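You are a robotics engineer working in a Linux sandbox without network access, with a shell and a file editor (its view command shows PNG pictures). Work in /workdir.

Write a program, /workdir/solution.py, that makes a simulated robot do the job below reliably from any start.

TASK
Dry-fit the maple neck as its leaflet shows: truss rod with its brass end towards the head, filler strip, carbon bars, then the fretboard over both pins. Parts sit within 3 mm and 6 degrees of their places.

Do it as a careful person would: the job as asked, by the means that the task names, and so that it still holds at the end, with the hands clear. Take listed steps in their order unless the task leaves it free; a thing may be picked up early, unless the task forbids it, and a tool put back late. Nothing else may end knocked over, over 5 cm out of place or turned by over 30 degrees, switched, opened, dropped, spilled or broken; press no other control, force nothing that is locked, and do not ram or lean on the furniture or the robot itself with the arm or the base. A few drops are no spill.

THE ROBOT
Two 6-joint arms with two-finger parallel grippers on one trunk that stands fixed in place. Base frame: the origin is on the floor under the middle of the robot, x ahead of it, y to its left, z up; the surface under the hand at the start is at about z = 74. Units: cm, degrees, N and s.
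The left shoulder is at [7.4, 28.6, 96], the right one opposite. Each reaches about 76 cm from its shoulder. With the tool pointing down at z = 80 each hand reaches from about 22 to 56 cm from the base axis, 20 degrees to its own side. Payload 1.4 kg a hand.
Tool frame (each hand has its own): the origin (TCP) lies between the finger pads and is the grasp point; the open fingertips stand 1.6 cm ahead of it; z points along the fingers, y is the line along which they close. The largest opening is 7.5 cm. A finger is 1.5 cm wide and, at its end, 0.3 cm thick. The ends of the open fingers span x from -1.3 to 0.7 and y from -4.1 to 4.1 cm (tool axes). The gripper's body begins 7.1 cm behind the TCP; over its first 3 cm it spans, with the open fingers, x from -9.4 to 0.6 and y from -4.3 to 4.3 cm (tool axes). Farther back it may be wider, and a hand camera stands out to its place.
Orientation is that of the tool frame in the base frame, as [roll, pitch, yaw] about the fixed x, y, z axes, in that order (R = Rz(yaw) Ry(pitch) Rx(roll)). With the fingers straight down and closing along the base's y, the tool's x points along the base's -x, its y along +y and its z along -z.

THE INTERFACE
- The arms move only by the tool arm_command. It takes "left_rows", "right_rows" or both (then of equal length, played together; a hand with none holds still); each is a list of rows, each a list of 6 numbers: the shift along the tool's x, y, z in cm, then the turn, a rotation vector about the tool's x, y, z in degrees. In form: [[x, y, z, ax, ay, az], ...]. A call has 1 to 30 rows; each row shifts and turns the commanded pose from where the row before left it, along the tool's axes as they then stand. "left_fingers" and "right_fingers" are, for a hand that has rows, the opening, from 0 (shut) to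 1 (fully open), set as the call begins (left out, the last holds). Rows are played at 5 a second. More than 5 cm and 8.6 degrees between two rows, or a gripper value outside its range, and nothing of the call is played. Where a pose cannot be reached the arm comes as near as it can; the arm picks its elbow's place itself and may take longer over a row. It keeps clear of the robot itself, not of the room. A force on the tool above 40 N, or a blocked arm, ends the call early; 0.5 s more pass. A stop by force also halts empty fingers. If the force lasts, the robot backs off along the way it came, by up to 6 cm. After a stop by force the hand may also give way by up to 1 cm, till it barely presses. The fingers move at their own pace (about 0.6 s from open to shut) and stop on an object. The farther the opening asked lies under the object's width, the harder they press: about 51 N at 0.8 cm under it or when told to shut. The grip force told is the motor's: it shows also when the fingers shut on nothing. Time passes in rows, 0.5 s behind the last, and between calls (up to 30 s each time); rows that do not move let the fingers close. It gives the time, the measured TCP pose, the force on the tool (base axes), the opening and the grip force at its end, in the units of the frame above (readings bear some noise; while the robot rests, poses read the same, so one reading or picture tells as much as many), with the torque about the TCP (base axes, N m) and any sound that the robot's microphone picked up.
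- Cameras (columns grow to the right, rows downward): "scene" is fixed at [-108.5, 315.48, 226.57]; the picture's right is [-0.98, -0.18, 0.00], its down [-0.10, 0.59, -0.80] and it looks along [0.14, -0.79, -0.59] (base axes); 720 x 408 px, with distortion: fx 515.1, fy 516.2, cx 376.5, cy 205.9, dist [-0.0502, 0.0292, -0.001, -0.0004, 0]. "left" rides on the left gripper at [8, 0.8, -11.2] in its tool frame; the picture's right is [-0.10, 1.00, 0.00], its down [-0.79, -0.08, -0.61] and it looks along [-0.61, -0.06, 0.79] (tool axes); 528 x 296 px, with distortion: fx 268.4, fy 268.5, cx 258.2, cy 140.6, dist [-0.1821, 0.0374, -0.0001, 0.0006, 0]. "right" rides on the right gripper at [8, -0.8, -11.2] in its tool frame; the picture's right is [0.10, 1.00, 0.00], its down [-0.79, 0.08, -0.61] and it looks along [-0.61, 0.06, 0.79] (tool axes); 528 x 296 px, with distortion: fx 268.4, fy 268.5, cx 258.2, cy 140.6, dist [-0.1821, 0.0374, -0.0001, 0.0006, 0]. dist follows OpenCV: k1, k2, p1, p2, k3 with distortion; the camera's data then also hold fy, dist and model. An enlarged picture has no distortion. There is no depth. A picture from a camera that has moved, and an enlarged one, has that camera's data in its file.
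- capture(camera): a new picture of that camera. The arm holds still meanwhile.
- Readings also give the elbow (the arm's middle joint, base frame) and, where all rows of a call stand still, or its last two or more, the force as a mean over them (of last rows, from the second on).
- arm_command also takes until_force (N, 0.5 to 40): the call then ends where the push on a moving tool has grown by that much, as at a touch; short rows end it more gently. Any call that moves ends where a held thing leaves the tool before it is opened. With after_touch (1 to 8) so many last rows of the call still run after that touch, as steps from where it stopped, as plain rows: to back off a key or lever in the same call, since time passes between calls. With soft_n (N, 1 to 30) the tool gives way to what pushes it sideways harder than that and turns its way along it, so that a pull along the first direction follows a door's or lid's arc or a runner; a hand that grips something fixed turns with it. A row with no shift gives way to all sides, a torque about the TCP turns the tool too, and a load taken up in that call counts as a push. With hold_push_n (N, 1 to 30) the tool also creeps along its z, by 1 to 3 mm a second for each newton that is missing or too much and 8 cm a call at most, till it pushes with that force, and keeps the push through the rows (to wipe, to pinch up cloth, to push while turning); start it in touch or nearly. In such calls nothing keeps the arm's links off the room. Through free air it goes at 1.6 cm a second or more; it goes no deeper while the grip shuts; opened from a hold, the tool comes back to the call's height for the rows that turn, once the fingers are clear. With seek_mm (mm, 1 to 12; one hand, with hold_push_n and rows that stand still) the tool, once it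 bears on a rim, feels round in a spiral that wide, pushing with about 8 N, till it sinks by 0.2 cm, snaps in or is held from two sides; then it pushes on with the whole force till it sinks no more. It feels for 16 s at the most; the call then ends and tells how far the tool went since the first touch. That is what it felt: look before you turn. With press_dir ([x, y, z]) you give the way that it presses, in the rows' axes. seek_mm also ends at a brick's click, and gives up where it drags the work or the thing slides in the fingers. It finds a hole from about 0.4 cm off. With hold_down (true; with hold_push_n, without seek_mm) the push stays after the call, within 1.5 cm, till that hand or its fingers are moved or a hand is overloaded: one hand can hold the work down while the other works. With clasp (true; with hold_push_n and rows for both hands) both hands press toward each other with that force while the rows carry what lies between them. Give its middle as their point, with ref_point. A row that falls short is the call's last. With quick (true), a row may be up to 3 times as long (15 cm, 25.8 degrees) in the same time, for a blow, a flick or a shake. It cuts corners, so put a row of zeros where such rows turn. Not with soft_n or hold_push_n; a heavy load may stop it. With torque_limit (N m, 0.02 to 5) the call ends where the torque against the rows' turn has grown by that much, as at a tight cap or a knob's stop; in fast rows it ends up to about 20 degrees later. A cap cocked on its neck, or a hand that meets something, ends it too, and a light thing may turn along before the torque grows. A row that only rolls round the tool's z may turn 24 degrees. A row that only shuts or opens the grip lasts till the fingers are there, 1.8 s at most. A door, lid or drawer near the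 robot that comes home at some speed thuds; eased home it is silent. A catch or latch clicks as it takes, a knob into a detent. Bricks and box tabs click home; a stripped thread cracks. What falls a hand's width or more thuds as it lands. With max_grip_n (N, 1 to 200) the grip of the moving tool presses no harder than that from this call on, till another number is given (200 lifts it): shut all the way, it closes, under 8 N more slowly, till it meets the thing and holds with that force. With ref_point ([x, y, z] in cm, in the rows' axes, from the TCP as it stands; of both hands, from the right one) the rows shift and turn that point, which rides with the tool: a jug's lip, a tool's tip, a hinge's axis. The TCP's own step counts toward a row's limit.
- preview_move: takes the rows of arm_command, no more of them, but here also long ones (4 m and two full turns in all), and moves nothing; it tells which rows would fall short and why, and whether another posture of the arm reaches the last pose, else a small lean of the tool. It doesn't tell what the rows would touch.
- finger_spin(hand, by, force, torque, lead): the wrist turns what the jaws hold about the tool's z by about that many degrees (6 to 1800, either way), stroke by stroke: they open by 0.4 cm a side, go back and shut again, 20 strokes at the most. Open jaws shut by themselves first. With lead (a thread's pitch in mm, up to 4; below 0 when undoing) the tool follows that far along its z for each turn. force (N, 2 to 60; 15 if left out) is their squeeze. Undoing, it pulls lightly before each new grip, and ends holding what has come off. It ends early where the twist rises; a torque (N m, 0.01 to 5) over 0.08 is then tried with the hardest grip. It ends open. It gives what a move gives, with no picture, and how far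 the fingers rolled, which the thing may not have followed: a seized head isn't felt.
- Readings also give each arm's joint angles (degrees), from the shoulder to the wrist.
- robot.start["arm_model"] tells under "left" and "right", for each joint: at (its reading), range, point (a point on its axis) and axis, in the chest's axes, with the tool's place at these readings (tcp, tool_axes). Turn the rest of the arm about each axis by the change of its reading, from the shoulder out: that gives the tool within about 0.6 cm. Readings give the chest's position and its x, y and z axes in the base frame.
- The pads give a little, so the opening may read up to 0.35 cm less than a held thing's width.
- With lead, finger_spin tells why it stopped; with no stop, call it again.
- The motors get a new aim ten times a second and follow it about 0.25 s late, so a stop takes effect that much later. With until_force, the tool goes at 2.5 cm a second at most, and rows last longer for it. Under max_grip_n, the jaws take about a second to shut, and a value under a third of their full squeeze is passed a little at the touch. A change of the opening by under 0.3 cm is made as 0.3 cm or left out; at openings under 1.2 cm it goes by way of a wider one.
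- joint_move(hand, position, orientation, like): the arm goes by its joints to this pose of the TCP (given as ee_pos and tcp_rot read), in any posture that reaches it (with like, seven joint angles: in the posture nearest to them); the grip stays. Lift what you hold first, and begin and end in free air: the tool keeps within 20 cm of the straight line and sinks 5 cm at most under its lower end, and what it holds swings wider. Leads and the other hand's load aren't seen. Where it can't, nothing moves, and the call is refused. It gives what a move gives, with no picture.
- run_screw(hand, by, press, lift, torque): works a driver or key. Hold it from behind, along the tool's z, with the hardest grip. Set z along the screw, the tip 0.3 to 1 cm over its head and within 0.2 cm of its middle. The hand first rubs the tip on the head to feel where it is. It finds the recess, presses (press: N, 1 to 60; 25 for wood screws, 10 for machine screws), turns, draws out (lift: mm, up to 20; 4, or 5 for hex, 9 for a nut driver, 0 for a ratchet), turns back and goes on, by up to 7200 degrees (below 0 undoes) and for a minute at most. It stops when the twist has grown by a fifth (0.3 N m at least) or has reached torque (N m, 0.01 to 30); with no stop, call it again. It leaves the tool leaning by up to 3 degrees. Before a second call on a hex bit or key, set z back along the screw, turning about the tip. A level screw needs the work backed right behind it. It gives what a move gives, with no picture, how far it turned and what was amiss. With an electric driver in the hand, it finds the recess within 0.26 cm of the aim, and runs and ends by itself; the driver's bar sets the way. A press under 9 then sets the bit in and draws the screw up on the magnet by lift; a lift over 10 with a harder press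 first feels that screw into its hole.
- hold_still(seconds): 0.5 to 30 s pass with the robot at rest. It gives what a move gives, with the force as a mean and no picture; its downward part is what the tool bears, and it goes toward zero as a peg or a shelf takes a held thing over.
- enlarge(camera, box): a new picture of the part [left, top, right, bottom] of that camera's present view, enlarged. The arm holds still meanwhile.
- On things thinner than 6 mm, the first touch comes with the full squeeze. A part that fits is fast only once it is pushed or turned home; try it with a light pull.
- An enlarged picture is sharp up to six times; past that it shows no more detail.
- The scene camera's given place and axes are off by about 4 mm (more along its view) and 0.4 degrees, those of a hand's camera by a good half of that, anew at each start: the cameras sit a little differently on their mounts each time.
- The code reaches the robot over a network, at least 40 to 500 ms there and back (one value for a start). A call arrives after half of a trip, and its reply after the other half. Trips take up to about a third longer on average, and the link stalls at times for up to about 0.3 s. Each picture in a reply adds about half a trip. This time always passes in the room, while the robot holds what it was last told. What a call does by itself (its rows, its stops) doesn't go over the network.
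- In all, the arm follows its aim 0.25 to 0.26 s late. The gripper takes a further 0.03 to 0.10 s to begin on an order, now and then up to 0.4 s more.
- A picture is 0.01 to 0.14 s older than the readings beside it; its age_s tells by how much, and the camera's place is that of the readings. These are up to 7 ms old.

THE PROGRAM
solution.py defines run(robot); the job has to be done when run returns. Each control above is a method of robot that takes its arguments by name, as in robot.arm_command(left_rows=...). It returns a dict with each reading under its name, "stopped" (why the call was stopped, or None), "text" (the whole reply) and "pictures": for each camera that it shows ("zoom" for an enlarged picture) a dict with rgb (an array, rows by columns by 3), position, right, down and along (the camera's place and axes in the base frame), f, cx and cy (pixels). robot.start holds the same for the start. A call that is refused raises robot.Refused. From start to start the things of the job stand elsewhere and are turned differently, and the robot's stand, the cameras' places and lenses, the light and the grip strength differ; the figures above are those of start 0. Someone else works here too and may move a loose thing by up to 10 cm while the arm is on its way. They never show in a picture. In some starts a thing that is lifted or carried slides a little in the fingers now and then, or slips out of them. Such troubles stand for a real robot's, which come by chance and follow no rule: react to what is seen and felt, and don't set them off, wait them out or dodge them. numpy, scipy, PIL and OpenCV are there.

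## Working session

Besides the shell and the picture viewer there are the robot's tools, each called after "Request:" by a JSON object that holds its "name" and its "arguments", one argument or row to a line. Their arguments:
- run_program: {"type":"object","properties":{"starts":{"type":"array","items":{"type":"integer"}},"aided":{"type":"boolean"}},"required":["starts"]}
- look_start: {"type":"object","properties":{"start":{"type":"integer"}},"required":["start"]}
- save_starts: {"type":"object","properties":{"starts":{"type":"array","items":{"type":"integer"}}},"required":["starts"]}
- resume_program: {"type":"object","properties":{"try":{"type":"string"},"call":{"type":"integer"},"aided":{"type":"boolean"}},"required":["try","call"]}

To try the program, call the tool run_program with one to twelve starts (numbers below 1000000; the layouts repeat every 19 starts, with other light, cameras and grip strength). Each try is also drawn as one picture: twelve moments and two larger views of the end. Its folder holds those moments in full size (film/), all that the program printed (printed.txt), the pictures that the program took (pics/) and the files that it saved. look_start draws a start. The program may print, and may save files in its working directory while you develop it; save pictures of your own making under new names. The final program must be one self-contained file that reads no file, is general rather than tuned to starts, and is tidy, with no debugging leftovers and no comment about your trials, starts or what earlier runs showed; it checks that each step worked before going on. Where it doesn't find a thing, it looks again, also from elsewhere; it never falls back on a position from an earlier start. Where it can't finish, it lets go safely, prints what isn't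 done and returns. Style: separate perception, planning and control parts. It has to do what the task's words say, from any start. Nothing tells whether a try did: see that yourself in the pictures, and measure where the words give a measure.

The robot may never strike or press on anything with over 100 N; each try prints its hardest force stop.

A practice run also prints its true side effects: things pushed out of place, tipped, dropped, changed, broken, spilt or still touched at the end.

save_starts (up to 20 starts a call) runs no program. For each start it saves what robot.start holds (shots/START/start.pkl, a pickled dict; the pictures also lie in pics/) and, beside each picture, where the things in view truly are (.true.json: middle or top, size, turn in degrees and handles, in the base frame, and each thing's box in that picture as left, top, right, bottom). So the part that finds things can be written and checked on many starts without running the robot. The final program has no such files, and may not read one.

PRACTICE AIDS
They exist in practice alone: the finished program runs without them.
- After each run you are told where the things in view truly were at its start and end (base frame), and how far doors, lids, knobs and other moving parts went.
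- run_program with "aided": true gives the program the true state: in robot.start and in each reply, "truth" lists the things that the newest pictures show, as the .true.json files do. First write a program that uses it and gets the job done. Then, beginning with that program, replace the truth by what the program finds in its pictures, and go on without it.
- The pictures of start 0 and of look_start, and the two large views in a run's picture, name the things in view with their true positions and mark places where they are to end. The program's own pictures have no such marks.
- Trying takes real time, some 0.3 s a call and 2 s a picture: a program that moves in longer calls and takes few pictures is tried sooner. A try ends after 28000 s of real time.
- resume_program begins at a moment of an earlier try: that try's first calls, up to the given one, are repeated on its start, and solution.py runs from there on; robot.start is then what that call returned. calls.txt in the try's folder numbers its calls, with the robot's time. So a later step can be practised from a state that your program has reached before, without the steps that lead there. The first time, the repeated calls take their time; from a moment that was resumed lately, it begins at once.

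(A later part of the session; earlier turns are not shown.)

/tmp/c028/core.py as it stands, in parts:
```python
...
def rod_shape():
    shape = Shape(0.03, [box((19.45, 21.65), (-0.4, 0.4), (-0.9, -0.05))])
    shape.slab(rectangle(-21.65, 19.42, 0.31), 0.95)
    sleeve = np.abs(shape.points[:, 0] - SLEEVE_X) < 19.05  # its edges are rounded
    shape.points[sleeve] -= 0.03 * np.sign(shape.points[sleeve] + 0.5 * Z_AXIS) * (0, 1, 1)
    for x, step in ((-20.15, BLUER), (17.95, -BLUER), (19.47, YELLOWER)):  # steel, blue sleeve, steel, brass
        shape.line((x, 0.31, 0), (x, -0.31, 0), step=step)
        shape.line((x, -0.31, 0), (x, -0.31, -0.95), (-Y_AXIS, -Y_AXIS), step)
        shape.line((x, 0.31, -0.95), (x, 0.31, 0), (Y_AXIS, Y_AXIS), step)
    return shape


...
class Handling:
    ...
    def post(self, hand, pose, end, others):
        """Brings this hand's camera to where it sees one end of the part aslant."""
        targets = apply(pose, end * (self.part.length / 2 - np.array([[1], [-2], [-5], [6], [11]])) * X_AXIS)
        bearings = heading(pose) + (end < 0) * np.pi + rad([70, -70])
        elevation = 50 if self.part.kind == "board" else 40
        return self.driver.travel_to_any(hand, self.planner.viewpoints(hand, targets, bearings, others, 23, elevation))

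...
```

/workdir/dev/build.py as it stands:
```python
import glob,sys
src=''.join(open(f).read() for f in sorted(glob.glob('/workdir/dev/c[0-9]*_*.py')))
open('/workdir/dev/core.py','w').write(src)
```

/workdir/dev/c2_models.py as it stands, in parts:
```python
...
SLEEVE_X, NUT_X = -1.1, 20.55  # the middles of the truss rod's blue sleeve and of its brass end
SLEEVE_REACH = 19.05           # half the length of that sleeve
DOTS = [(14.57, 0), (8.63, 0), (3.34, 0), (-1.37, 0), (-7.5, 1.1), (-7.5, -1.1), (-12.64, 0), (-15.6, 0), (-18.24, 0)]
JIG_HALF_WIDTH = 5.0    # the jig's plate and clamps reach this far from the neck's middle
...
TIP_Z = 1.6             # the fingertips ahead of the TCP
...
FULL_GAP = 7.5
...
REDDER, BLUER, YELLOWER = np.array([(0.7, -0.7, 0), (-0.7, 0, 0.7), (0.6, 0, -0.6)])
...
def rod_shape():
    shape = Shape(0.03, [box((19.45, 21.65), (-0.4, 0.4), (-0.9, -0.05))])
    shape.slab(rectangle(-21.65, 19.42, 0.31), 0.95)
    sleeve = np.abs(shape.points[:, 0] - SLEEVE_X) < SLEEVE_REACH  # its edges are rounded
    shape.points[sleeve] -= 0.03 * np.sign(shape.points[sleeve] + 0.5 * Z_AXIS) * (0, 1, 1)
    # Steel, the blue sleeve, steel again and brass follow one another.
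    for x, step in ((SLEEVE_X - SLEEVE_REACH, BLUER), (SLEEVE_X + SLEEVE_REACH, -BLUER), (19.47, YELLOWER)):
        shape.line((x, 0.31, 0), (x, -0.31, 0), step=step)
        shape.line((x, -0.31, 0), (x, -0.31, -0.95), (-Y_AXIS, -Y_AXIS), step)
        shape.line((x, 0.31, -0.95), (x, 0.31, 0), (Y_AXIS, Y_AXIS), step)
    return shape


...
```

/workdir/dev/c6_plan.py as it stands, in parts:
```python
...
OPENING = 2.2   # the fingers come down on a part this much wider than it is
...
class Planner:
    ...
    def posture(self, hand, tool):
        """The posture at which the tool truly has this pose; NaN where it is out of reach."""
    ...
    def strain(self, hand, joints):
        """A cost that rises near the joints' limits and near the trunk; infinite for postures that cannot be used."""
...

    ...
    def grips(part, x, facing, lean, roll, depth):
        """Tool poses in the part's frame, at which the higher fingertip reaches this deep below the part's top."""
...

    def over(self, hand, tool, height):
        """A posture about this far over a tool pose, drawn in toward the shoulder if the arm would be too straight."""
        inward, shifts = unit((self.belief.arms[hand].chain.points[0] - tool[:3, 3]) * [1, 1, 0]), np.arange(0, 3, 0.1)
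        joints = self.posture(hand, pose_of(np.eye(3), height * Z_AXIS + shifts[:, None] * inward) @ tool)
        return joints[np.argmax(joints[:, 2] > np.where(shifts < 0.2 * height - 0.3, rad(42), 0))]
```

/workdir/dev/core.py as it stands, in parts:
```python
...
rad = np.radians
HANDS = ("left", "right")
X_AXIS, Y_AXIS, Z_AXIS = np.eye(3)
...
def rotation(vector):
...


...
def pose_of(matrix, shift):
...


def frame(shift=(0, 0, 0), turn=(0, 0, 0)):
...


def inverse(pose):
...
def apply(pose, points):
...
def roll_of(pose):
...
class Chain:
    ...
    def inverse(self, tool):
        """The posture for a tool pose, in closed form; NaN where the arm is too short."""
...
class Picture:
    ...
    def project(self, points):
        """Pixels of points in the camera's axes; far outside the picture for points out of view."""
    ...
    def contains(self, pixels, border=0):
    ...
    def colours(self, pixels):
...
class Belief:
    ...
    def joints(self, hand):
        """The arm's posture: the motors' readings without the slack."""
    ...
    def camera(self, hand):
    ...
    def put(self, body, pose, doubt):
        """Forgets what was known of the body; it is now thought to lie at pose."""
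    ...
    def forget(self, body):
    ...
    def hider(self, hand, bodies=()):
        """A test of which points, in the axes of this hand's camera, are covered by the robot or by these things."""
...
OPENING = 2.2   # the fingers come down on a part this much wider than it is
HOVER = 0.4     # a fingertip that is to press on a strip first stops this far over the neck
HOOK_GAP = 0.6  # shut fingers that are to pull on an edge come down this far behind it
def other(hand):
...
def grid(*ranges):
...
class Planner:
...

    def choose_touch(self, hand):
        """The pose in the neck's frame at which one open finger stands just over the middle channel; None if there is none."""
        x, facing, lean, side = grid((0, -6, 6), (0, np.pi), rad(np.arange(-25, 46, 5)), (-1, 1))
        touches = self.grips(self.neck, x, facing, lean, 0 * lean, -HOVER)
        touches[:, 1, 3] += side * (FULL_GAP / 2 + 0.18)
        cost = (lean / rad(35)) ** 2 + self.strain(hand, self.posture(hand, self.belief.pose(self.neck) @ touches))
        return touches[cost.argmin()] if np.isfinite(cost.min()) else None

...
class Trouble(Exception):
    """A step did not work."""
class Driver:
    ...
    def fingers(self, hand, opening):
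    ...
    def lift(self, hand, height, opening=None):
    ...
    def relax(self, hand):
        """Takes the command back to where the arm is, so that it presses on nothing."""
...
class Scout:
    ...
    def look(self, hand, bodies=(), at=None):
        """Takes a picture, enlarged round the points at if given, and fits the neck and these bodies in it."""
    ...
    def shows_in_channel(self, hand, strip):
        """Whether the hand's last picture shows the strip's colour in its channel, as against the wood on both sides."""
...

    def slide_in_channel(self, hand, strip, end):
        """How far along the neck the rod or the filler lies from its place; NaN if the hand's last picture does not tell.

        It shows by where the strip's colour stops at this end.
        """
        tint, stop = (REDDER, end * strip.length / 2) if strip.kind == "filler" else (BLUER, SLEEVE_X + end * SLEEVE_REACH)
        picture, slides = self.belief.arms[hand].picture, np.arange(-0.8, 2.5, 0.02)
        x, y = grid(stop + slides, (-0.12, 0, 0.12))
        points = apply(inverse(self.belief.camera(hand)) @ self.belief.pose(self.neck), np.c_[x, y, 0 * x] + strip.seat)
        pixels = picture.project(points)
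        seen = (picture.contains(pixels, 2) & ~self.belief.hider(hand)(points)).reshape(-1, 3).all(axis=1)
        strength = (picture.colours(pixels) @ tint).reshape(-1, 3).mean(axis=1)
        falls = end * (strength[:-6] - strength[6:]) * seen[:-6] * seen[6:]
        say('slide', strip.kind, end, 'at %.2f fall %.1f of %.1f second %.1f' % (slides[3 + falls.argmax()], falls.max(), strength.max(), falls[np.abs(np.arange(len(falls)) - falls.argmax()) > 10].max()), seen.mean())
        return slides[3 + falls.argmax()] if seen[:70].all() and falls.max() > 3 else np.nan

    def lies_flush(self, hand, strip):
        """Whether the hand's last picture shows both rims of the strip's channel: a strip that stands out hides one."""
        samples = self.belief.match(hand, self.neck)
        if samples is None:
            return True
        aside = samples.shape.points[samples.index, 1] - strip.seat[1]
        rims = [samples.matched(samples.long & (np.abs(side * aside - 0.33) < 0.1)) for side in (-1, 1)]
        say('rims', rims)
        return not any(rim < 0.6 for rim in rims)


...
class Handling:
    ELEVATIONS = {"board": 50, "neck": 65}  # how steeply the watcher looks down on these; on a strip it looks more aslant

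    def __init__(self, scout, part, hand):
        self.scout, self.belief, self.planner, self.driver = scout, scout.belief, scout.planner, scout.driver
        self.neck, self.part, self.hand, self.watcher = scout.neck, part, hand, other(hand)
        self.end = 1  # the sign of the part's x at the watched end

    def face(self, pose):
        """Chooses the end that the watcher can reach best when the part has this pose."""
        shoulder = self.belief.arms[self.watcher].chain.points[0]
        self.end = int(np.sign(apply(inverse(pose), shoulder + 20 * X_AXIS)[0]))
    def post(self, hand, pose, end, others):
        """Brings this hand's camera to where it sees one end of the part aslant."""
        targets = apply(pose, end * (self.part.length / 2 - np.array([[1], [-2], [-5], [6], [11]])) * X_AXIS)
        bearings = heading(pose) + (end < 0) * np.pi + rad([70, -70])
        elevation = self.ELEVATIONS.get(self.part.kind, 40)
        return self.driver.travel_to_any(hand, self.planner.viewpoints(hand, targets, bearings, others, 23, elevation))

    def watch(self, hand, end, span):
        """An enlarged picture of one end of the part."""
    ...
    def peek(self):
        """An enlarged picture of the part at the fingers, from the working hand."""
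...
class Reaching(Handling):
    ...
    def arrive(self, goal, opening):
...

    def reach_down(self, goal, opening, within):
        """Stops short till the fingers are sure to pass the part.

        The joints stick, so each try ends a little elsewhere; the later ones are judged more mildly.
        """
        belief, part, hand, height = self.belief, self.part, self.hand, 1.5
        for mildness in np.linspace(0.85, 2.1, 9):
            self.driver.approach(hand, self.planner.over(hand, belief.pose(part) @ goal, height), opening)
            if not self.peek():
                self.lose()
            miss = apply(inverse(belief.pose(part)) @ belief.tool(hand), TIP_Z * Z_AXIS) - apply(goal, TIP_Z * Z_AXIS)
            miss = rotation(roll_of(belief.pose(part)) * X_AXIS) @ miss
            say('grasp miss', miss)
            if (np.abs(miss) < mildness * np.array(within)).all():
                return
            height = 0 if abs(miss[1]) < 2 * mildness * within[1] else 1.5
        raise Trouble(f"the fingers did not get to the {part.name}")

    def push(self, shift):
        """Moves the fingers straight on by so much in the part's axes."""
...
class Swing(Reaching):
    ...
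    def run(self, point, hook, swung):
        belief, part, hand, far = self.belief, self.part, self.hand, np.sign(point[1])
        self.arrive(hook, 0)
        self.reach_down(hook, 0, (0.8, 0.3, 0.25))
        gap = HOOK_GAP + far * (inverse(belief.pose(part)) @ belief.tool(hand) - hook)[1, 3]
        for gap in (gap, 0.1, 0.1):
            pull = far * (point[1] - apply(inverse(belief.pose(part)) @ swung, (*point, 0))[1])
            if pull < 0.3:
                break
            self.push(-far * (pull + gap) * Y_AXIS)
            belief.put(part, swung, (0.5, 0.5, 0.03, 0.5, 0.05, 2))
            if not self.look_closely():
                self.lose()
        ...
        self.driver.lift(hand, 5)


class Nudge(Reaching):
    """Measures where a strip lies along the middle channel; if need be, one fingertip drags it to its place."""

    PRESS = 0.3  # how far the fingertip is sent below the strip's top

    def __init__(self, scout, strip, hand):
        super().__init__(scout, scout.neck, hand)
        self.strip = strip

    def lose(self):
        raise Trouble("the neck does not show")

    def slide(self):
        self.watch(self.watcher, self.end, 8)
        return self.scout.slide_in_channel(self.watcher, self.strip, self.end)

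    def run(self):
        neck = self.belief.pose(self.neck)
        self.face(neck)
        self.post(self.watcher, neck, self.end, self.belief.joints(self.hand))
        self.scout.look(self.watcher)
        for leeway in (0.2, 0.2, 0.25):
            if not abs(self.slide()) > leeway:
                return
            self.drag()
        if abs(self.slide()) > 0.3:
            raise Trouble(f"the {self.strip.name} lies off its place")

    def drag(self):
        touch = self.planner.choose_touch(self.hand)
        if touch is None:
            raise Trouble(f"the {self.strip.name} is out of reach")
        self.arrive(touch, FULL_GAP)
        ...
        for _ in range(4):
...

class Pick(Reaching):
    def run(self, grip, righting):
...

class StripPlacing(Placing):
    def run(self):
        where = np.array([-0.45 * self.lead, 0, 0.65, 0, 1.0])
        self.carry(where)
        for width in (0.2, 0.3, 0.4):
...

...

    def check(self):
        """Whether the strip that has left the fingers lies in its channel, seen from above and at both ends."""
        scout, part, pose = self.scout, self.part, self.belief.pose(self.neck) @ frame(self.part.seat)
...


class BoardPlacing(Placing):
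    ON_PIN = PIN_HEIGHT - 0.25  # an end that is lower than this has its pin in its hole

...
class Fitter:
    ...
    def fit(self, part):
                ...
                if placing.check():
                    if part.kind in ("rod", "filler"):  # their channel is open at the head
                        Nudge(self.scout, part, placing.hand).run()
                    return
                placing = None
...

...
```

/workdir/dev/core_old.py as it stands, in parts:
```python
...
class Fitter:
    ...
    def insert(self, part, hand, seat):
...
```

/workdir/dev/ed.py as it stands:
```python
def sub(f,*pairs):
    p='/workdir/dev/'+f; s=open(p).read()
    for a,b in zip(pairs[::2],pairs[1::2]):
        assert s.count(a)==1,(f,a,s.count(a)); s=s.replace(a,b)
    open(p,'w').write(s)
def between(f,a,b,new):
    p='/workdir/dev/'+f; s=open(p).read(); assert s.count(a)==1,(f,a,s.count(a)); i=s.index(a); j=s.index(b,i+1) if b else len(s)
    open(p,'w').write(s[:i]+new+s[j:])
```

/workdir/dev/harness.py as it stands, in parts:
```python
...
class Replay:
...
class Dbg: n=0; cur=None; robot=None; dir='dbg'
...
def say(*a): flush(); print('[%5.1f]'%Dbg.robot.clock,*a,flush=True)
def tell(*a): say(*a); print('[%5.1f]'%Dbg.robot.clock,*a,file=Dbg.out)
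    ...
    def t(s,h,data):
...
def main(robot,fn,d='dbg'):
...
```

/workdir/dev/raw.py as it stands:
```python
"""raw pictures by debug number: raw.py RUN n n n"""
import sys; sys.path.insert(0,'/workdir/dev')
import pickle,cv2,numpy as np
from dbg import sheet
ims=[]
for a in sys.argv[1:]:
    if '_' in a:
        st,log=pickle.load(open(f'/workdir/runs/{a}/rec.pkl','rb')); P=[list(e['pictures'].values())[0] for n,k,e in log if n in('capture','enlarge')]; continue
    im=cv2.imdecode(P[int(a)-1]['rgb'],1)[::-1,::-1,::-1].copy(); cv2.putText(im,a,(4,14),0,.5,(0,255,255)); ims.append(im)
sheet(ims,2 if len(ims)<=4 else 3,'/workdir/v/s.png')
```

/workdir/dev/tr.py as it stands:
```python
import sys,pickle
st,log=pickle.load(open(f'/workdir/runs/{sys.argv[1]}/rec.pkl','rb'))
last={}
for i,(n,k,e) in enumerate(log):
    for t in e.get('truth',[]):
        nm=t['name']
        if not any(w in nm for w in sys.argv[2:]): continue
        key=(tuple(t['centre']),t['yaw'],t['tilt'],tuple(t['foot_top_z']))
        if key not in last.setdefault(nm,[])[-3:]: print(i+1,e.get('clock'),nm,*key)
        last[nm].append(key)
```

```bash
cd /workdir/dev; cat > /tmp/e5.py <<'EOF'
from ed import *
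sub('c2_models.py','SLEEVE_REACH = 19.05           # half the length of that sleeve\n','',
 'SLEEVE_X) < SLEEVE_REACH','SLEEVE_X) < 19.05',
 '# Steel, the blue sleeve, steel again and brass follow one another.\n    for x, step in ((SLEEVE_X - SLEEVE_REACH, BLUER), (SLEEVE_X + SLEEVE_REACH, -BLUER), (19.47, YELLOWER)):',
 'for x, step in ((-20.15, BLUER), (17.95, -BLUER), (19.47, YELLOWER)):  # steel, blue sleeve, steel, brass')
between('c8_survey.py','    def slide_in_channel','    def lies_flush','''    def slide_in_channel(self, hand, strip, end):
        """How far along the neck the filler lies from its place, by where its red stops in the hand's last picture.

        NaN if that does not show, and for the other strips.
        """
        picture, slides = self.belief.arms[hand].picture, np.arange(-1.5, 2, 0.02)
        x, y = grid(end * strip.length / 2 + slides, (-0.15, 0, 0.15))
        points = apply(inverse(self.belief.camera(hand)) @ self.belief.pose(self.neck), np.c_[x, y, 0 * x] + strip.seat)
        pixels = picture.project(points)
        seen = (picture.contains(pixels, 2) & ~self.belief.hider(hand)(points)).reshape(-1, 3).all(axis=1)
        red = (picture.colours(pixels) @ REDDER).reshape(-1, 3).mean(axis=1)
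        falls = end * (red[:-6] - red[6:]) * seen[:-6] * seen[6:]
        say('slide', strip.kind, end, 'at %.2f fall %.1f of %.1f second %.1f' % (slides[3 + falls.argmax()], falls.max(), red.max(), falls[np.abs(np.arange(len(falls)) - falls.argmax()) > 10].max()), seen.mean())
        shows = strip.kind == "filler" and seen[np.abs(slides) < 0.7].all() and falls.max() > 3
        return slides[3 + falls.argmax()] if shows else np.nan

''')
sub('c6_plan.py','HOVER = 0.4 ','HOVER = 0.75','HOVER = 0.75    #','HOVER = 0.75    #',
 'def choose_touch(self, hand)','def choose_touch(self, hand, strip)',
 '''"""The pose in the neck's frame at which one open finger stands just over the middle channel; None if there is none."""''',
 '''"""The pose in the neck's frame at which one open finger stands over the strip's channel; None if there is none."""''',
 'touches[:, 1, 3] += side *','touches[:, 1, 3] += strip.seat[1] + side *')
sub('c9_job.py','''    ELEVATIONS = {"board": 50, "neck": 65}  # how steeply the watcher looks down on these; on a strip it looks more aslant

''','','''        elevation = self.ELEVATIONS.get(self.part.kind, 40)
''','''        elevation = 50 if self.part.kind == "board" else 40
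''',
'''                    if part.kind in ("rod", "filler"):  # their channel is open at the head
                        Nudge(self.scout, part, placing.hand).run()
''','',
'''            miss = apply(inverse(belief.pose(part)) @ belief.tool(hand), TIP_Z * Z_AXIS) - apply(goal, TIP_Z * Z_AXIS)
            miss = rotation(roll_of(belief.pose(part)) * X_AXIS) @ miss
''','''            miss = rotation(roll_of(belief.pose(part)) * X_AXIS) @ self.miss(goal)
''',
'''    def reach_down(self''','''    def miss(self, goal):
        """How far the fingertips are from their goal, in the part's axes."""
        tool = inverse(self.belief.pose(self.part)) @ self.belief.tool(self.hand)
        return apply(tool, TIP_Z * Z_AXIS) - apply(goal, TIP_Z * Z_AXIS)

    def reach_down(self''',
'''        gap = HOOK_GAP + far * (inverse(belief.pose(part)) @ belief.tool(hand) - hook)[1, 3]
        for gap in (gap, 0.1, 0.1):
''','''        for gap in (HOOK_GAP + far * self.miss(hook)[1], 0.1, 0.1):
''')
between('c9_job.py','class Nudge','class Pick','''class Nudge(Reaching):
    """Drags a strip along its channel with one fingertip. The fingers go by the neck, as the strip hardly shows."""

    PRESS = 0.3  # how far the fingertip is sent below what it bears on

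    def __init__(self, scout, hand):
        super().__init__(scout, scout.neck, hand)

    def lose(self):
        raise Trouble("the neck does not show")

    def run(self, strip, slide):
        touch = self.planner.choose_touch(self.hand, strip)
        if touch is None:
            raise Trouble(f"the {strip.name} is out of reach")
        self.arrive(touch, FULL_GAP)
        self.reach_down(touch, FULL_GAP, (1, 0.1, 0.3))
        self.push((strip.seat[2] - HOVER - self.PRESS) * Z_AXIS - self.miss(touch) * (0, 1, 1))
        for _ in range(4):
            self.peek()
            tell('drag %.2f' % slide, self.miss(touch) + HOVER * Z_AXIS)
            self.push((-slide, -self.miss(touch)[1], -self.PRESS))
            self.watch(self.watcher, self.end, 8)
            slide = self.scout.slide_in_channel(self.watcher, strip, self.end)
            if not abs(slide) > 0.1:
                break
        tell('drag %.2f' % slide, self.miss(touch) + HOVER * Z_AXIS)
        self.driver.lift(self.hand, 5)


''')
between('c9_job.py','''    def check(self):
        """Whether the strip that''','class BoardPlacing','''    def inspect(self):
        """Whether the strip lies in its channel, seen from above and at both ends, and how far along from its place.

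        An end that stands out rests on the wood beyond the channel, so the strip lies too far that way.
        """
        scout, part, pose = self.scout, self.part, self.belief.pose(self.neck) @ frame(self.part.seat)
        self.belief.put(part, pose, (0.1, 0.03, 0.03, 1, 0.1, 0.1))
        scout.look(self.hand)
        there, proud, slides = scout.shows_in_channel(self.hand, part), [], []
        for hand, end in ((self.watcher, self.end), (self.hand, -self.end)):
            self.post(hand, pose, end, self.belief.joints(other(hand)))
            scout.look(hand)
            self.watch(hand, end, 6)
            there |= scout.shows_in_channel(hand, part)
            proud += [] if scout.lies_flush(hand, part) else [end]
            slides.append(scout.slide_in_channel(hand, part, end))
        tell(part.kind, self.hand[0], 'there', there, 'proud', proud, np.array(slides))
        slide = self.DRAG * proud[0] if proud else 0 if np.isnan(slides).all() else np.nanmean(slides)
        return there and len(proud) < 2, slide

    def check(self):
        """Whether the strip that has left the fingers lies in its place, or can be dragged there."""
        slipped, self.part.fitted = self.part.anchor is None, True
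        there, slide = self.inspect()
        if slipped and self.part.kind == "rod":  # it shows only faintly when its brass end rests on the head
            slide = slide or self.DRAG
        for leeway in (0.2, 0.2, 0.25):
            if there and abs(slide) > leeway:
                Nudge(self.scout, self.hand).run(self.part, slide)
                there, slide = self.inspect()
        if not there or abs(slide) > 0.3:
            self.belief.forget(self.part)
        return self.part.fitted


''')
sub('c9_job.py','''class StripPlacing(Placing):
''','''class StripPlacing(Placing):
    DRAG = 1.2  # a strip with an end that stands out is dragged this far at a time

''')
EOF
PYTHONPATH=.:$PYTHONPATH python3 /tmp/e5.py; python3 build.py; grep -n "HOVER =" -A1 core.py
cat > sol_nudge.py <<'EOF'
import sys; sys.path.insert(0,'/workdir/dev')
from harness import *
def job(robot):
    F=Fitter(robot); del F.parts[3:]; F.ATTEMPTS=3
    butt,insp=StripPlacing.butt,StripPlacing.inspect
    def slip(self):
        self.driver.fingers(self.hand,1.6); self.driver.lift(self.hand,4); self.driver.fingers(self.hand,0); raise Trouble('forced slip')
    def inspect(self):
        v=insp(self); N=self.belief.pose(self.neck)
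        tell('   true',[(t['name'][-3:],t['centre'],t['tilt']) for t in robot.last.get('truth',[]) if t['centre'][2]>76.1 and t['name'] in('truss rod','mahogany filler strip','carbon bar')]); return v
    StripPlacing.butt,StripPlacing.inspect=slip,inspect
    try: F.run()
    finally: StripPlacing.butt,StripPlacing.inspect=butt,insp
def run(robot): main(robot,job)
if __name__=='__main__': main(Replay(sys.argv[1]+'/rec.pkl'),job,'/workdir/v/dbg')
EOF
cp sol_nudge.py ../solution.py
```

```text
959:HOVER = 0.75    # a fingertip that is to press on a strip first stops this far over the neck
960-HOOK_GAP = 0.6  # shut fingers that are to pull on an edge come down this far behind it
```

Request:
{"name": "run_program", "arguments": {
  "starts": [0,5,7],
  "aided": true
}}

```text
start 0: the program ran to its end; ended at 169 s after 142 calls; force stops 0; side effects: none; picture: runs/030_start0/film.png
truly, at the start (base frame, cm): truss rod middle [30.7, -10.5, 75.7], turned -96.0 degrees; mahogany filler strip middle [24.7, -9.8, 75.5], turned -96.0 degrees; carbon bar middle [27.7, -10.3, 75.7], turned -96.0 degrees; carbon bar middle [33.6, -11.7, 75.7], turned -96.0 degrees; slotted fretboard middle [56.1, 0.8, 75.5], turned -87.0 degrees; strip rest middle [29.2, -10.0, 74.7], turned -96.0 degrees; tuner bushing middle [26.5, 35.5, 75.6], turned -5.0 degrees; fretboard rest middle [56.1, 0.8, 74.6], turned -87.0 degrees; tuner bushing middle [26.5, 38.7, 75.6], turned -22.0 degrees; tuner bushing middle [26.5, 41.9, 75.6], turned -39.0 degrees; bushing block middle [26.5, 43.5, 74.8], turned -90.0 degrees; slotted bone nut middle [31.8, 43.5, 74.5], turned -86.0 degrees
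truly, at the end (base frame, cm): truss rod middle [44.1, -1.9, 76.8], turned -90.0 degrees; mahogany filler strip middle [24.6, -9.8, 75.5], turned -96.0 degrees; carbon bar middle [27.6, -10.3, 75.7], turned -96.0 degrees; carbon bar middle [33.5, -11.7, 75.7], turned -96.0 degrees; slotted fretboard middle [56.1, 0.8, 75.5], turned -87.0 degrees; bushing block middle [26.5, 43.5, 74.8], turned -90.0 degrees; strip rest middle [29.1, -10.0, 74.7], turned -96.0 degrees; gold tuner middle [28.6, 64.4, 76.0], turned -95.0 degrees; fretboard rest middle [56.1, 0.8, 74.6], turned -87.0 degrees
[ 58.5] TROUBLE forced slip
[ 71.8] rod r there True proud [1] [nan nan]
[ 71.8]    true [('rod', [44.0, -1.9, 76.8], 1)]
[ 86.0] drag 1.20 [-0.05 -0.06 -0.06]
[ 88.3] drag nan [-0.3  -0.08 -0.06]
[ 98.0] rod r there True proud [1] [nan nan]
[ 98.0]    true [('rod', [44.1, -1.9, 76.8], 1)]
[111.9] drag 1.20 [ 0.15 -0.02  0.  ]
[114.2] drag nan [-0.5   0.12 -0.02]
[123.7] rod r there True proud [1] [nan nan]
[123.7]    true [('rod', [44.1, -1.9, 76.8], 1)]
[137.6] drag 1.20 [ 0.16 -0.01  0.  ]
[139.9] drag nan [-0.17  0.01 -0.04]
[149.6] rod r there True proud [1] [nan nan]
[149.6]    true [('rod', [44.1, -1.9, 76.8], 1)]
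[155.2] TROUBLE the truss rod is out of reach
real 228 sim 169.4 at 06:24:34

start 5: the program ran to its end; ended at 211 s after 169 calls; force stops 0; side effects: none; picture: runs/030_start5/film.png
truly, at the start (base frame, cm): truss rod middle [40.7, -17.2, 75.7], turned -83.0 degrees; mahogany filler strip middle [34.7, -17.9, 75.5], turned -83.0 degrees; carbon bar middle [37.7, -17.6, 75.7], turned -83.0 degrees; carbon bar middle [43.8, -17.6, 75.7], turned -83.0 degrees; slotted fretboard middle [65.0, -15.0, 75.5], turned -91.0 degrees; strip rest middle [39.2, -17.0, 74.7], turned -83.0 degrees; tuner bushing middle [36.5, 25.5, 75.6], turned -5.0 degrees; tuner bushing middle [36.5, 28.7, 75.6], turned -22.0 degrees; tuner bushing middle [36.5, 31.9, 75.6], turned -39.0 degrees; fretboard rest middle [65.0, -15.0, 74.6], turned -91.0 degrees; bushing block middle [36.5, 33.5, 74.8], turned -90.0 degrees; tuner bushing middle [36.5, 35.1, 75.6], turned -56.0 degrees; slotted bone nut middle [41.8, 33.5, 74.5], turned -86.0 degrees
truly, at the end (base frame, cm): truss rod middle [54.0, -11.9, 76.8], turned -90.0 degrees; mahogany filler strip middle [34.7, -17.9, 75.5], turned -83.0 degrees; carbon bar middle [37.7, -17.6, 75.7], turned -83.0 degrees; carbon bar middle [43.7, -17.6, 75.7], turned -83.0 degrees; slotted fretboard middle [65.0, -15.0, 75.5], turned -91.0 degrees; bushing block middle [36.5, 33.5, 74.8], turned -90.0 degrees; strip rest middle [39.1, -17.0, 74.7], turned -83.0 degrees
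[ 57.4] TROUBLE forced slip
[ 73.2] rod r there True proud [1] [nan nan]
[ 73.2]    true [('rod', [54.0, -11.9, 76.8], 1)]
[ 87.8] drag 1.20 [ 0.04  0.25 -0.04]
[ 90.2] drag nan [-1.25  0.54 -0.05]
[ 99.8] rod r there True proud [1] [nan nan]
[ 99.8]    true [('rod', [54.0, -11.9, 76.8], 1)]
[118.6] drag 1.20 [ 0.31  0.07 -0.01]
[120.9] drag nan [-0.04  0.01  0.03]
[130.4] rod r there True proud [1] [nan nan]
[130.4]    true [('rod', [54.0, -11.9, 76.8], 1)]
[149.1] drag 1.20 [ 0.21 -0.16  0.01]
[151.4] drag nan [-0.26  0.    0.04]
[160.9] rod r there True proud [1] [nan nan]
[160.9]    true [('rod', [54.0, -11.9, 76.8], 1)]
[192.8] TROUBLE the truss rod was not found
real 277 sim 210.8 at 06:25:24

start 7: the program ran to its end; ended at 211 s after 176 calls; force stops 0; side effects: none; picture: runs/030_start7/film.png
truly, at the start (base frame, cm): truss rod middle [40.5, 3.9, 75.7], turned -51.0 degrees; mahogany filler strip middle [35.9, 0.1, 75.5], turned -51.0 degrees; carbon bar middle [38.3, 2.0, 75.7], turned -51.0 degrees; carbon bar middle [43.4, 5.2, 75.7], turned -51.0 degrees; slotted fretboard middle [56.4, 21.9, 75.5], turned -45.0 degrees; strip rest middle [39.2, 3.2, 74.7], turned -51.0 degrees; fretboard rest middle [56.4, 21.9, 74.6], turned -45.0 degrees; neck leaflet middle [63.7, 39.3, 87.3], turned -44.0 degrees; bushing block middle [2.1, 35.4, 74.8], turned -45.0 degrees
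truly, at the end (base frame, cm): truss rod middle [46.4, 15.8, 76.8], turned -45.0 degrees; mahogany filler strip middle [35.9, 0.1, 75.5], turned -51.0 degrees; carbon bar middle [38.2, 2.0, 75.7], turned -51.0 degrees; carbon bar middle [43.4, 5.2, 75.7], turned -51.0 degrees; slotted fretboard middle [56.4, 21.9, 75.5], turned -45.0 degrees; bushing block middle [2.1, 35.4, 74.8], turned -45.0 degrees; strip rest middle [39.2, 3.2, 74.7], turned -51.0 degrees; fretboard rest middle [56.4, 21.9, 74.6], turned -45.0 degrees; neck leaflet middle [63.7, 39.3, 87.3], turned -44.0 degrees
[ 66.5] TROUBLE forced slip
[ 81.6] rod l there True proud [1] [nan nan]
[ 81.6]    true [('rod', [46.4, 15.8, 76.8], 1)]
[ 95.4] drag 1.20 [-0.04  0.06 -0.34]
[ 97.6] drag nan [-0.08  0.14 -0.41]
[106.7] rod l there True proud [1] [nan nan]
[106.7]    true [('rod', [46.4, 15.8, 76.8], 1)]
[122.7] drag 1.20 [-0.07  0.07 -0.34]
[125.0] drag nan [-0.23  0.15 -0.44]
[134.0] rod l there True proud [1] [nan nan]
[134.0]    true [('rod', [46.4, 15.8, 76.8], 1)]
[147.8] drag 1.20 [-0.13  0.28 -0.05]
[150.0] drag nan [-0.23  0.32 -0.12]
[159.2] rod l there True proud [1] [nan nan]
[159.2]    true [('rod', [46.4, 15.8, 76.8], 1)]
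[196.1] TROUBLE the truss rod was not found
real 284 sim 211.4 at 06:25:30
```

```bash
cd /workdir; for s in 0 7; do grep -m2 -B7 "drag" runs/030_start$s/log.txt | grep -v "   pic" | cut -c1-200; done;  grep -m2 -B7 "drag" runs/030_start5/log.txt | grep -v "   pic" | cut -c1-200; python3 dev/raw.py 030_start7 $(grep -m2 -B3 "drag" runs/030_start7/log.txt | grep pic | awk '{print $2}' | tr '\n' ' ')
```

```text
[ 81.5] grasp miss [-0.    0.08  1.81]
   go r 84s #69 [40.3 -7.  80.2] dq [-0.   1.6  1.4 -2.6 -0.1  0.1] eq [ 0.1 -0.2 -0.1  0.   0.2  0.1] e [0.06 0.1  0.21] F [-0.1, -0.1, 1.4] gap 7.5
[ 83.8] grasp miss [-0.05  0.    0.24]
   go r 86s #71 [40.2 -7.1 79.1] dq [-0.1  1.8  1.7 -3.3 -0.1 -0.1] eq [ 0.3 -1.1 -0.3  1.1  0.5  0.4] e [0.02 0.1  0.96] F [-3.5, -2.1, 5.5] gap 7.47
[ 86.0] drag 1.20 [-0.05 -0.06 -0.06]
   go r 88s #73 [40.2 -6.8 79.2] dq [ 1.   3.1 -3.   1.1 -0.   1. ] eq [-0.4 -0.9 -0.8  2.3  1.2  0.5] e [ 0.19 -0.66  1.18] F [-3.7, -4.8, 4.9] gap 7.47
[ 88.3] slide rod -1 at 1.08 fall 1.1 of 18.1 second 0.8 1.0
[ 88.3] drag nan [-0.3  -0.08 -0.06]
[ 90.9] grasp miss [-0.06  0.12  1.64]
   go l 93s #69 [38.5 18.8 79.9] dq [ 0.1  1.9  1.1 -2.8 -0.2 -0. ] eq [ 0.   0.   0.  -0.1  0.1 -0.2] e [ 0.03 -0.01 -0.04] F [-0.3, 0.4, 1.2] gap 7.49
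[ 93.2] grasp miss [-0.05  0.08  0.02]
   go l 95s #71 [38.5 18.8 78.8] dq [ 0.   1.9  1.1 -3.   0.   0.2] eq [ 0.1 -0.7 -0.4  0.9  0.1 -0.1] e [ 0.1  -0.06  0.6 ] F [0.1, -0.2, 4.8] gap 7.49
[ 95.4] drag 1.20 [-0.04  0.06 -0.34]
   go l 98s #73 [38.6 19.2 78.7] dq [-0.8 -1.6  4.1 -2.9 -0.  -0.6] eq [ 0.6 -0.3 -0.9 -0.4 -0.1  0. ] e [ 0.68 -0.66  0.39] F [3.5, -4.5, -0.2] gap 7.49
[ 97.6] slide rod 1 at 0.06 fall 9.0 of 30.4 second 2.4 1.0
[ 97.6] drag nan [-0.08  0.14 -0.41]
[ 83.0] grasp miss [-0.19  0.01  1.66]
   go r 86s #66 [ 50.2 -16.3  79.7] dq [-0.1  1.5  1.3 -2.3  0.5 -0. ] eq [-0.2 -0.5  0.9 -0.7 -0.3 -0.1] e [-0.06 -0.08 -0.05] F [-9.4, -3.7, 0.9] gap 7.48
[ 85.5] grasp miss [ 0.19 -0.03 -0.14]
   go r 88s #68 [ 50.5 -16.2  79. ] dq [ 0.   1.6  0.8 -2.2  0.4 -0. ] eq [ 0.2 -0.7 -0.8  0.9  0.1 -0. ] e [0.21 0.17 0.89] F [-2.2, -0.9, 3.7] gap 7.48
[ 87.8] drag 1.20 [ 0.04  0.25 -0.04]
   go r 90s #70 [ 50.8 -15.   78.9] dq [ 1.5  1.7 -1.4 -0.9  0.3  1.4] eq [ 0.1 -0.6 -0.5  0.8  0.9  0.3] e [ 0.13 -0.09  0.73] F [-3.4, -2.2, 1.6] gap 7.48
[ 90.2] slide rod -1 at 1.66 fall 1.0 of 18.0 second 0.9 1.0
[ 90.2] drag nan [-1.25  0.54 -0.05]
```

View /workdir/v/s.png

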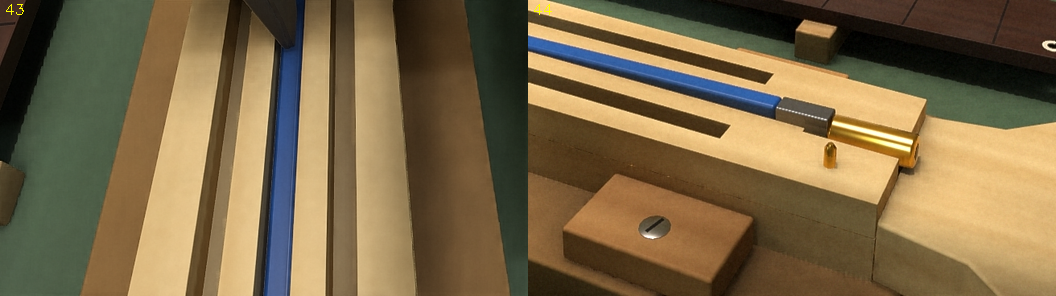

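```bash
cd /workdir; awk '/filler strip (right|left)/{p=1} p{print} /TROUBLE/{if(p)exit}' runs/028_start38/log.txt | grep -v "   pic" | cut -c1-190 | tail -22; python3 dev/tr.py 028_start38 filler | sed -n 1,22p; echo; grep -B14 -m1 "438.9" runs/014_start2/log.txt | grep -v "   pic" | cut -c1-190
```

```text
   go l 102s #77 [34.1  8.1 84.1] dq [ -22.7   26.     0.4  -12.   -41.7 -149.7] eq [-0.  -0.1  0.5 -0.3 -0.1  0.3] e [-0.19  0.1  -0.14] F [-1.2, 0.1, 0.3] gap 7.5
[102.1] see [3, 2, 3]
   go r 106s #81 [ 25.1 -11.6  78.6] dq [ -0.1   7.3   4.1 -11.4   0.2   0. ] eq [-0.1  0.3 -0.3  0.  -0.  -0. ] e [ 0.13  0.06 -0.04] F [-0.3, -1.0, 1.9] gap 2.78
[105.9] grasp miss [-0.03  0.08  1.48]
   go r 108s #83 [ 25.  -11.4  77.1] dq [ 0.2  2.4  1.3 -3.8  0.  -0. ] eq [ 0.1  0.2 -0.3  0.2 -0.   0. ] e [0.03 0.14 0.02] F [0.8, -1.4, 1.9] gap 2.78
[108.4] grasp miss [-0.08  0.02  0.06]
[110.3] gap 0.46
   go r 114s #87 [ 24.9 -11.2  83.2] dq [ -0.1 -10.1  -5.   15.1  -0.   -0.2] eq [ 0.3 -0.4  0.2 -0.5 -0.2  0.2] e [-0.    0.31  0.12] F [0.4, -0.9, -3.1] gap 0.46
[113.6] see [3, 2, 3]
[113.6] filler strip in hand 0.46 [-0.08 -0.    0.01] [-0.14  0.3  -0.13]
   go l 121s #92 [28.4 27.  97.1] dq [-22.4 -29.7   4.   18.7  33.3 104.9] eq [-0.2 -0.  -0.1 -0.1 -0.1 -0.2] e [0.08 0.06 0.03] F [4.1, -1.5, 0.3] gap 7.5
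   go r 124s #93 [44.3 -2.  84.1] dq [ -8.   44.8 -72.1  30.6  -1.5 -13.6] eq [-0.1 -0.4  0.4 -0.2 -0.1 -0. ] e [ 0.03 -0.02  0.19] F [-5.7, -3.1, -0.6] gap 0.46
   go l 127s #94 [39.4 19.  88.5] dq [ 11.8   9.   12.3 -47.4   0.5  -3.2] eq [-0.2  0.2  0.1  0.5  0.2 -0.2] e [-0.2   0.27 -0.2 ] F [-0.5, 0.9, 1.5] gap 7.5
[127.2] see [3, 2, 3]
   go r 131s #98 [44.3 -1.8 80.8] dq [ 0.2  2.7  3.3 -5.4  0.3 -0.2] eq [-0.2 -0.5  0.2 -0.1 -0.2  0. ] e [ 0.1  -0.03  0.31] F [-0.6, 0.5, 0.8] gap 0.46
[130.7] hover sW [0.59 0.29 1.09 0.59 0.23 1.3  0.59 0.17 1.51]
   go r 133s #101 [44.  -1.6 80.1] dq [ 0.4  0.9 -0.1 -0.1  0.3  0.1] eq [ 0.1 -0.   0.2 -0.4 -0.   0. ] e [-0.    0.11 -0.07] F [-1.3, -2.4, 0.7] gap 0.46
[133.0] enter/settle sW [ 0.34 -0.13  0.19  0.34 -0.08  0.56  0.33 -0.02  0.93]
   go r 135s #104 [44.2 -1.6 80. ] dq [-0.2  0.  -0.2 -0.  -0.3 -0. ] eq [ 0.2  0.1  0.1 -0.4 -0.1  0.1] e [-0.03  0.18 -0.11] F [-4.0, -2.5, 1.0] gap 0.46
[135.1] enter/settle sW [ 0.19 -0.04  0.28  0.18 -0.01  0.49  0.18  0.03  0.7 ]
   go r 140s #108 [44.  -1.5 79.8] dq [ 0.5 -0.1 -0.1  0.5  2.2  0.2] eq [ 0.   0.2  0.3 -0.4 -1.  -0.4] e [-0.21  0.23 -0.29] F [-0.1, 0.0, 0.0] gap 0.0
[140.3] TROUBLE the right arm did not finish a move: stopped in row 13 (right hand): the held thing left the tool; the commanded pose is now the measured one
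1 2.1 mahogany filler strip (24.7, -9.8, 75.5) -96.0 0 (75.2, 75.8)
28 38.1 mahogany filler strip (24.6, -9.9, 75.5) -96.0 0 (75.2, 75.8)
85 110.3 mahogany filler strip (24.7, -9.9, 75.5) -96.0 0 (75.2, 75.8)
87 113.6 mahogany filler strip (24.6, -9.6, 81.6) -96.0 1 (81.1, 82.1)
89 None mahogany filler strip (24.6, -9.5, 81.6) -96.0 1 (81.1, 82.1)
92 121.3 mahogany filler strip (24.7, -9.5, 81.7) -96.0 1 (81.1, 82.2)
93 124.4 mahogany filler strip (44.1, -0.5, 82.3) -90.0 0 (81.9, 82.7)
98 130.7 mahogany filler strip (44.2, -0.5, 79.0) -90.0 1 (78.5, 79.5)
101 133.0 mahogany filler strip (43.9, -0.3, 78.3) -90.0 1 (77.6, 78.9)
103 None mahogany filler strip (43.9, -0.3, 78.2) -90.0 1 (77.6, 78.9)
104 135.1 mahogany filler strip (44.0, -0.1, 78.2) -90.0 1 (77.7, 78.7)
107 139.4 mahogany filler strip (44.0, -0.3, 77.1) -90.0 0 (76.8, 77.4)

[423.9] withdraw sW [-0.13  0.13  1.   -0.15 -0.01  1.65 -0.16 -0.15  2.3 ]
[423.9] TROUBLE the second carbon bar did not go into its channel
   go r 427s #374 [ 47.5 -12.   85. ] dq [-0.1 -2.5 -5.   7.5 -0.  -0. ] eq [ 0.1  0.2  0.4 -0.2  0.   0. ] e [-0.16 -0.02 -0.36] F [-1.2, -1.3, -1.8] gap 0.38
   go r 428s #375 [ 47.6 -12.7  84.2] dq [-1.  -1.1  3.9 -3.9 -0.7 -1.4] eq [ 0.1 -0.   0.3  0.  -0.  -0.1] e [-0.2   0.   -0.13] F [4.5, 1.5, -1.7] gap 0.38
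   go l 430s #376 [42.9  6.1 88.6] dq [-0.2  0.6 -0.5 -0.2  0.1 -0.3] eq [ 0.1 -0.1  0.5 -0.2  0.1  0.5] e [-0.2   0.04 -0.18] F [-0.5, 0.3, 1.1] gap 7.51
[429.7] see [2, 1, 2]
   go r 434s #380 [ 47.6 -12.5  80.5] dq [ 0.   3.2  3.  -6.2  0.4  0.2] eq [ 0.2  0.   0.   0.1 -0.1 -0.2] e [-0.11  0.1  -0.03] F [0.9, -1.0, 1.0] gap 0.38
[433.6] hover sW [ 0.42 -0.05  0.42  0.42  0.02  0.88  0.41  0.1   1.34]
   go r 439s #384 [ 47.5 -12.7  80.3] dq [ 0.7 -0.  -0.  -0.1  2.5  1. ] eq [-0.3  0.   0.4  0.1 -1.2 -0.8] e [-0.25 -0.04 -0.19] F [-1.0, 0.4, 0.4] gap 0.0
[438.9] TROUBLE the right arm did not finish a move: stopped in row 15 (right hand): the held thing left the tool; the commanded pose is now the measured one
```

```bash
cd /workdir/dev; cat > /tmp/e6.py <<'EOF'
from ed import *
sub('c6_plan.py','HOVER = 0.75    # a fingertip that is to press on a strip first stops this far over the neck\n','')
between('c6_plan.py','    def choose_touch','    def over(self','''    def choose_touch(self, place, asides):
        """The hand, and its pose in the neck's frame, that bring the fingertips to this place, or so far to one side of it.

        They close across the neck. The hand that belongs to that end of the neck is preferred.
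        """
        neck, (x, y, z) = self.belief.pose(self.neck), place
        facing, lean, aside = grid((0, np.pi), rad(np.arange(-20, 46, 5)), asides)
        touches = pose_of(np.eye(3), np.outer(y + aside, Y_AXIS)) @ self.grips(self.neck, x, facing, lean, 0 * lean, -z)
        costs = np.array([(lean / rad(35)) ** 2 + self.strain(hand, self.posture(hand, neck @ touches))
                          - np.sign(x) * self.belief.arms[hand].chain.points[0] @ neck[:3, 0] / 30 for hand in HANDS])
        hand, index = np.unravel_index(costs.argmin(), costs.shape)
        return (HANDS[hand], touches[index]) if np.isfinite(costs.min()) else (None, None)

''')
between('c9_job.py','class Nudge','class Pick','''class Nudge(Reaching):
    """Shifts a strip that lies too far along its channel. The fingers go by the neck, as the strip hardly shows."""

    def __init__(self, scout, strip):
        super().__init__(scout, scout.neck, HANDS[0])
        self.strip = strip

    def lose(self):
        raise Trouble("the neck does not show")

    def come_down(self, place, asides, opening, within):
        self.hand, goal = self.planner.choose_touch(self.strip.seat * (1, 1, 0) + place, asides)
        if self.hand is None:
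            raise Trouble(f"the {self.strip.name} is out of reach")
        self.watcher = other(self.hand)
        self.arrive(goal, FULL_GAP)
        self.reach_down(goal, opening, within)
        return goal

    def draw(self, end):
        """Pinches an end that rests on the wood beyond the channel, and draws it back till it can drop in."""
        opening = self.strip.width + OPENING
        goal = self.come_down((end * (self.strip.length / 2 - 4.5), 0, 0), [0], opening, (0.5, 0.25, 0.1))
        self.driver.fingers(self.hand, 0)
        tell('pinched', self.belief.arms[self.hand].gap, self.miss(goal))
        self.push(-1.5 * end * X_AXIS)
        tell('drawn', self.belief.arms[self.hand].gap, self.miss(goal))
        self.driver.relax(self.hand)
        self.driver.fingers(self.hand, opening)
        self.driver.lift(self.hand, 6)

    def poke(self, slide):
        """One open finger dips into the pocket at the head, and pushes the filler toward the heel."""
        aside = FULL_GAP / 2 + 0.17
        goal = self.come_down((self.strip.length / 2 + slide + 1.3, 0, -0.36), (-aside, aside), FULL_GAP, (0.3, 0.14, 0.1))
        for _ in range(8):
            tell('poke %.2f' % slide, self.miss(goal))
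            self.push(-self.miss(goal) * (0, 1, 1) - 0.9 * slide * X_AXIS)
            self.peek()
            self.watch(self.watcher, self.end, 8)
            slide = self.scout.slide_in_channel(self.watcher, self.strip, self.end)
            if not slide > 0.12:
                break
        tell('poke %.2f' % slide, self.miss(goal))
        self.push(0.5 * X_AXIS + 0.2 * Z_AXIS)
        self.driver.lift(self.hand, 6)


''')
between('c9_job.py','''    def inspect(self):''','class BoardPlacing','''    def inspect(self):
        """Whether the strip lies in its channel, which of its ends stand out, and how far it has slid toward the head."""
        scout, part, pose = self.scout, self.part, self.belief.pose(self.neck) @ frame(self.part.seat)
        self.belief.put(part, pose, (0.1, 0.03, 0.03, 1, 0.1, 0.1))
        scout.look(self.hand)
        there, proud, slides = scout.shows_in_channel(self.hand, part), [], []
        for hand, end in ((self.watcher, self.end), (self.hand, -self.end)):
            self.post(hand, pose, end, self.belief.joints(other(hand)))
            scout.look(hand)
            self.watch(hand, end, 6)
            there |= scout.shows_in_channel(hand, part)
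            proud += [] if scout.lies_flush(hand, part) else [end]
            slides += [scout.slide_in_channel(hand, part, end)] if part.kind == "filler" else []
        tell(part.kind, self.hand[0], 'there', there, 'proud', proud, np.array(slides))
        return there, proud, 0 if np.isnan(slides).all() else np.nanmean(slides)

    def check(self):
        """Whether the strip that has left the fingers lies in its place, or can be nudged there."""
        self.part.fitted = True
        there, proud, slide = self.inspect()
        for leeway in (0.2, 0.2, 0.25):
            if there and len(proud) == 1:
                Nudge(self.scout, self.part).draw(proud[0])
            elif there and not proud and slide > leeway:
                Nudge(self.scout, self.part).poke(slide)
            else:
                break
            there, proud, slide = self.inspect()
        if not there or proud or slide > 0.3:
            self.belief.forget(self.part)
        return self.part.fitted


''')
sub('c9_job.py','''    DRAG = 1.2  # a strip with an end that stands out is dragged this far at a time

''','')
sub('c8_survey.py','''        """How far along the neck the filler lies from its place, by where its red stops in the hand's last picture.

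        NaN if that does not show, and for the other strips.
        """
''','''        """How far the filler has slid toward the head, by where its red stops in the hand's last picture; NaN if unseen."""
''','shows = strip.kind == "filler" and seen','shows = seen')
EOF
PYTHONPATH=.:$PYTHONPATH python3 /tmp/e6.py; python3 build.py; cp sol_nudge.py ../solution.py
```

```text
(no output)
```

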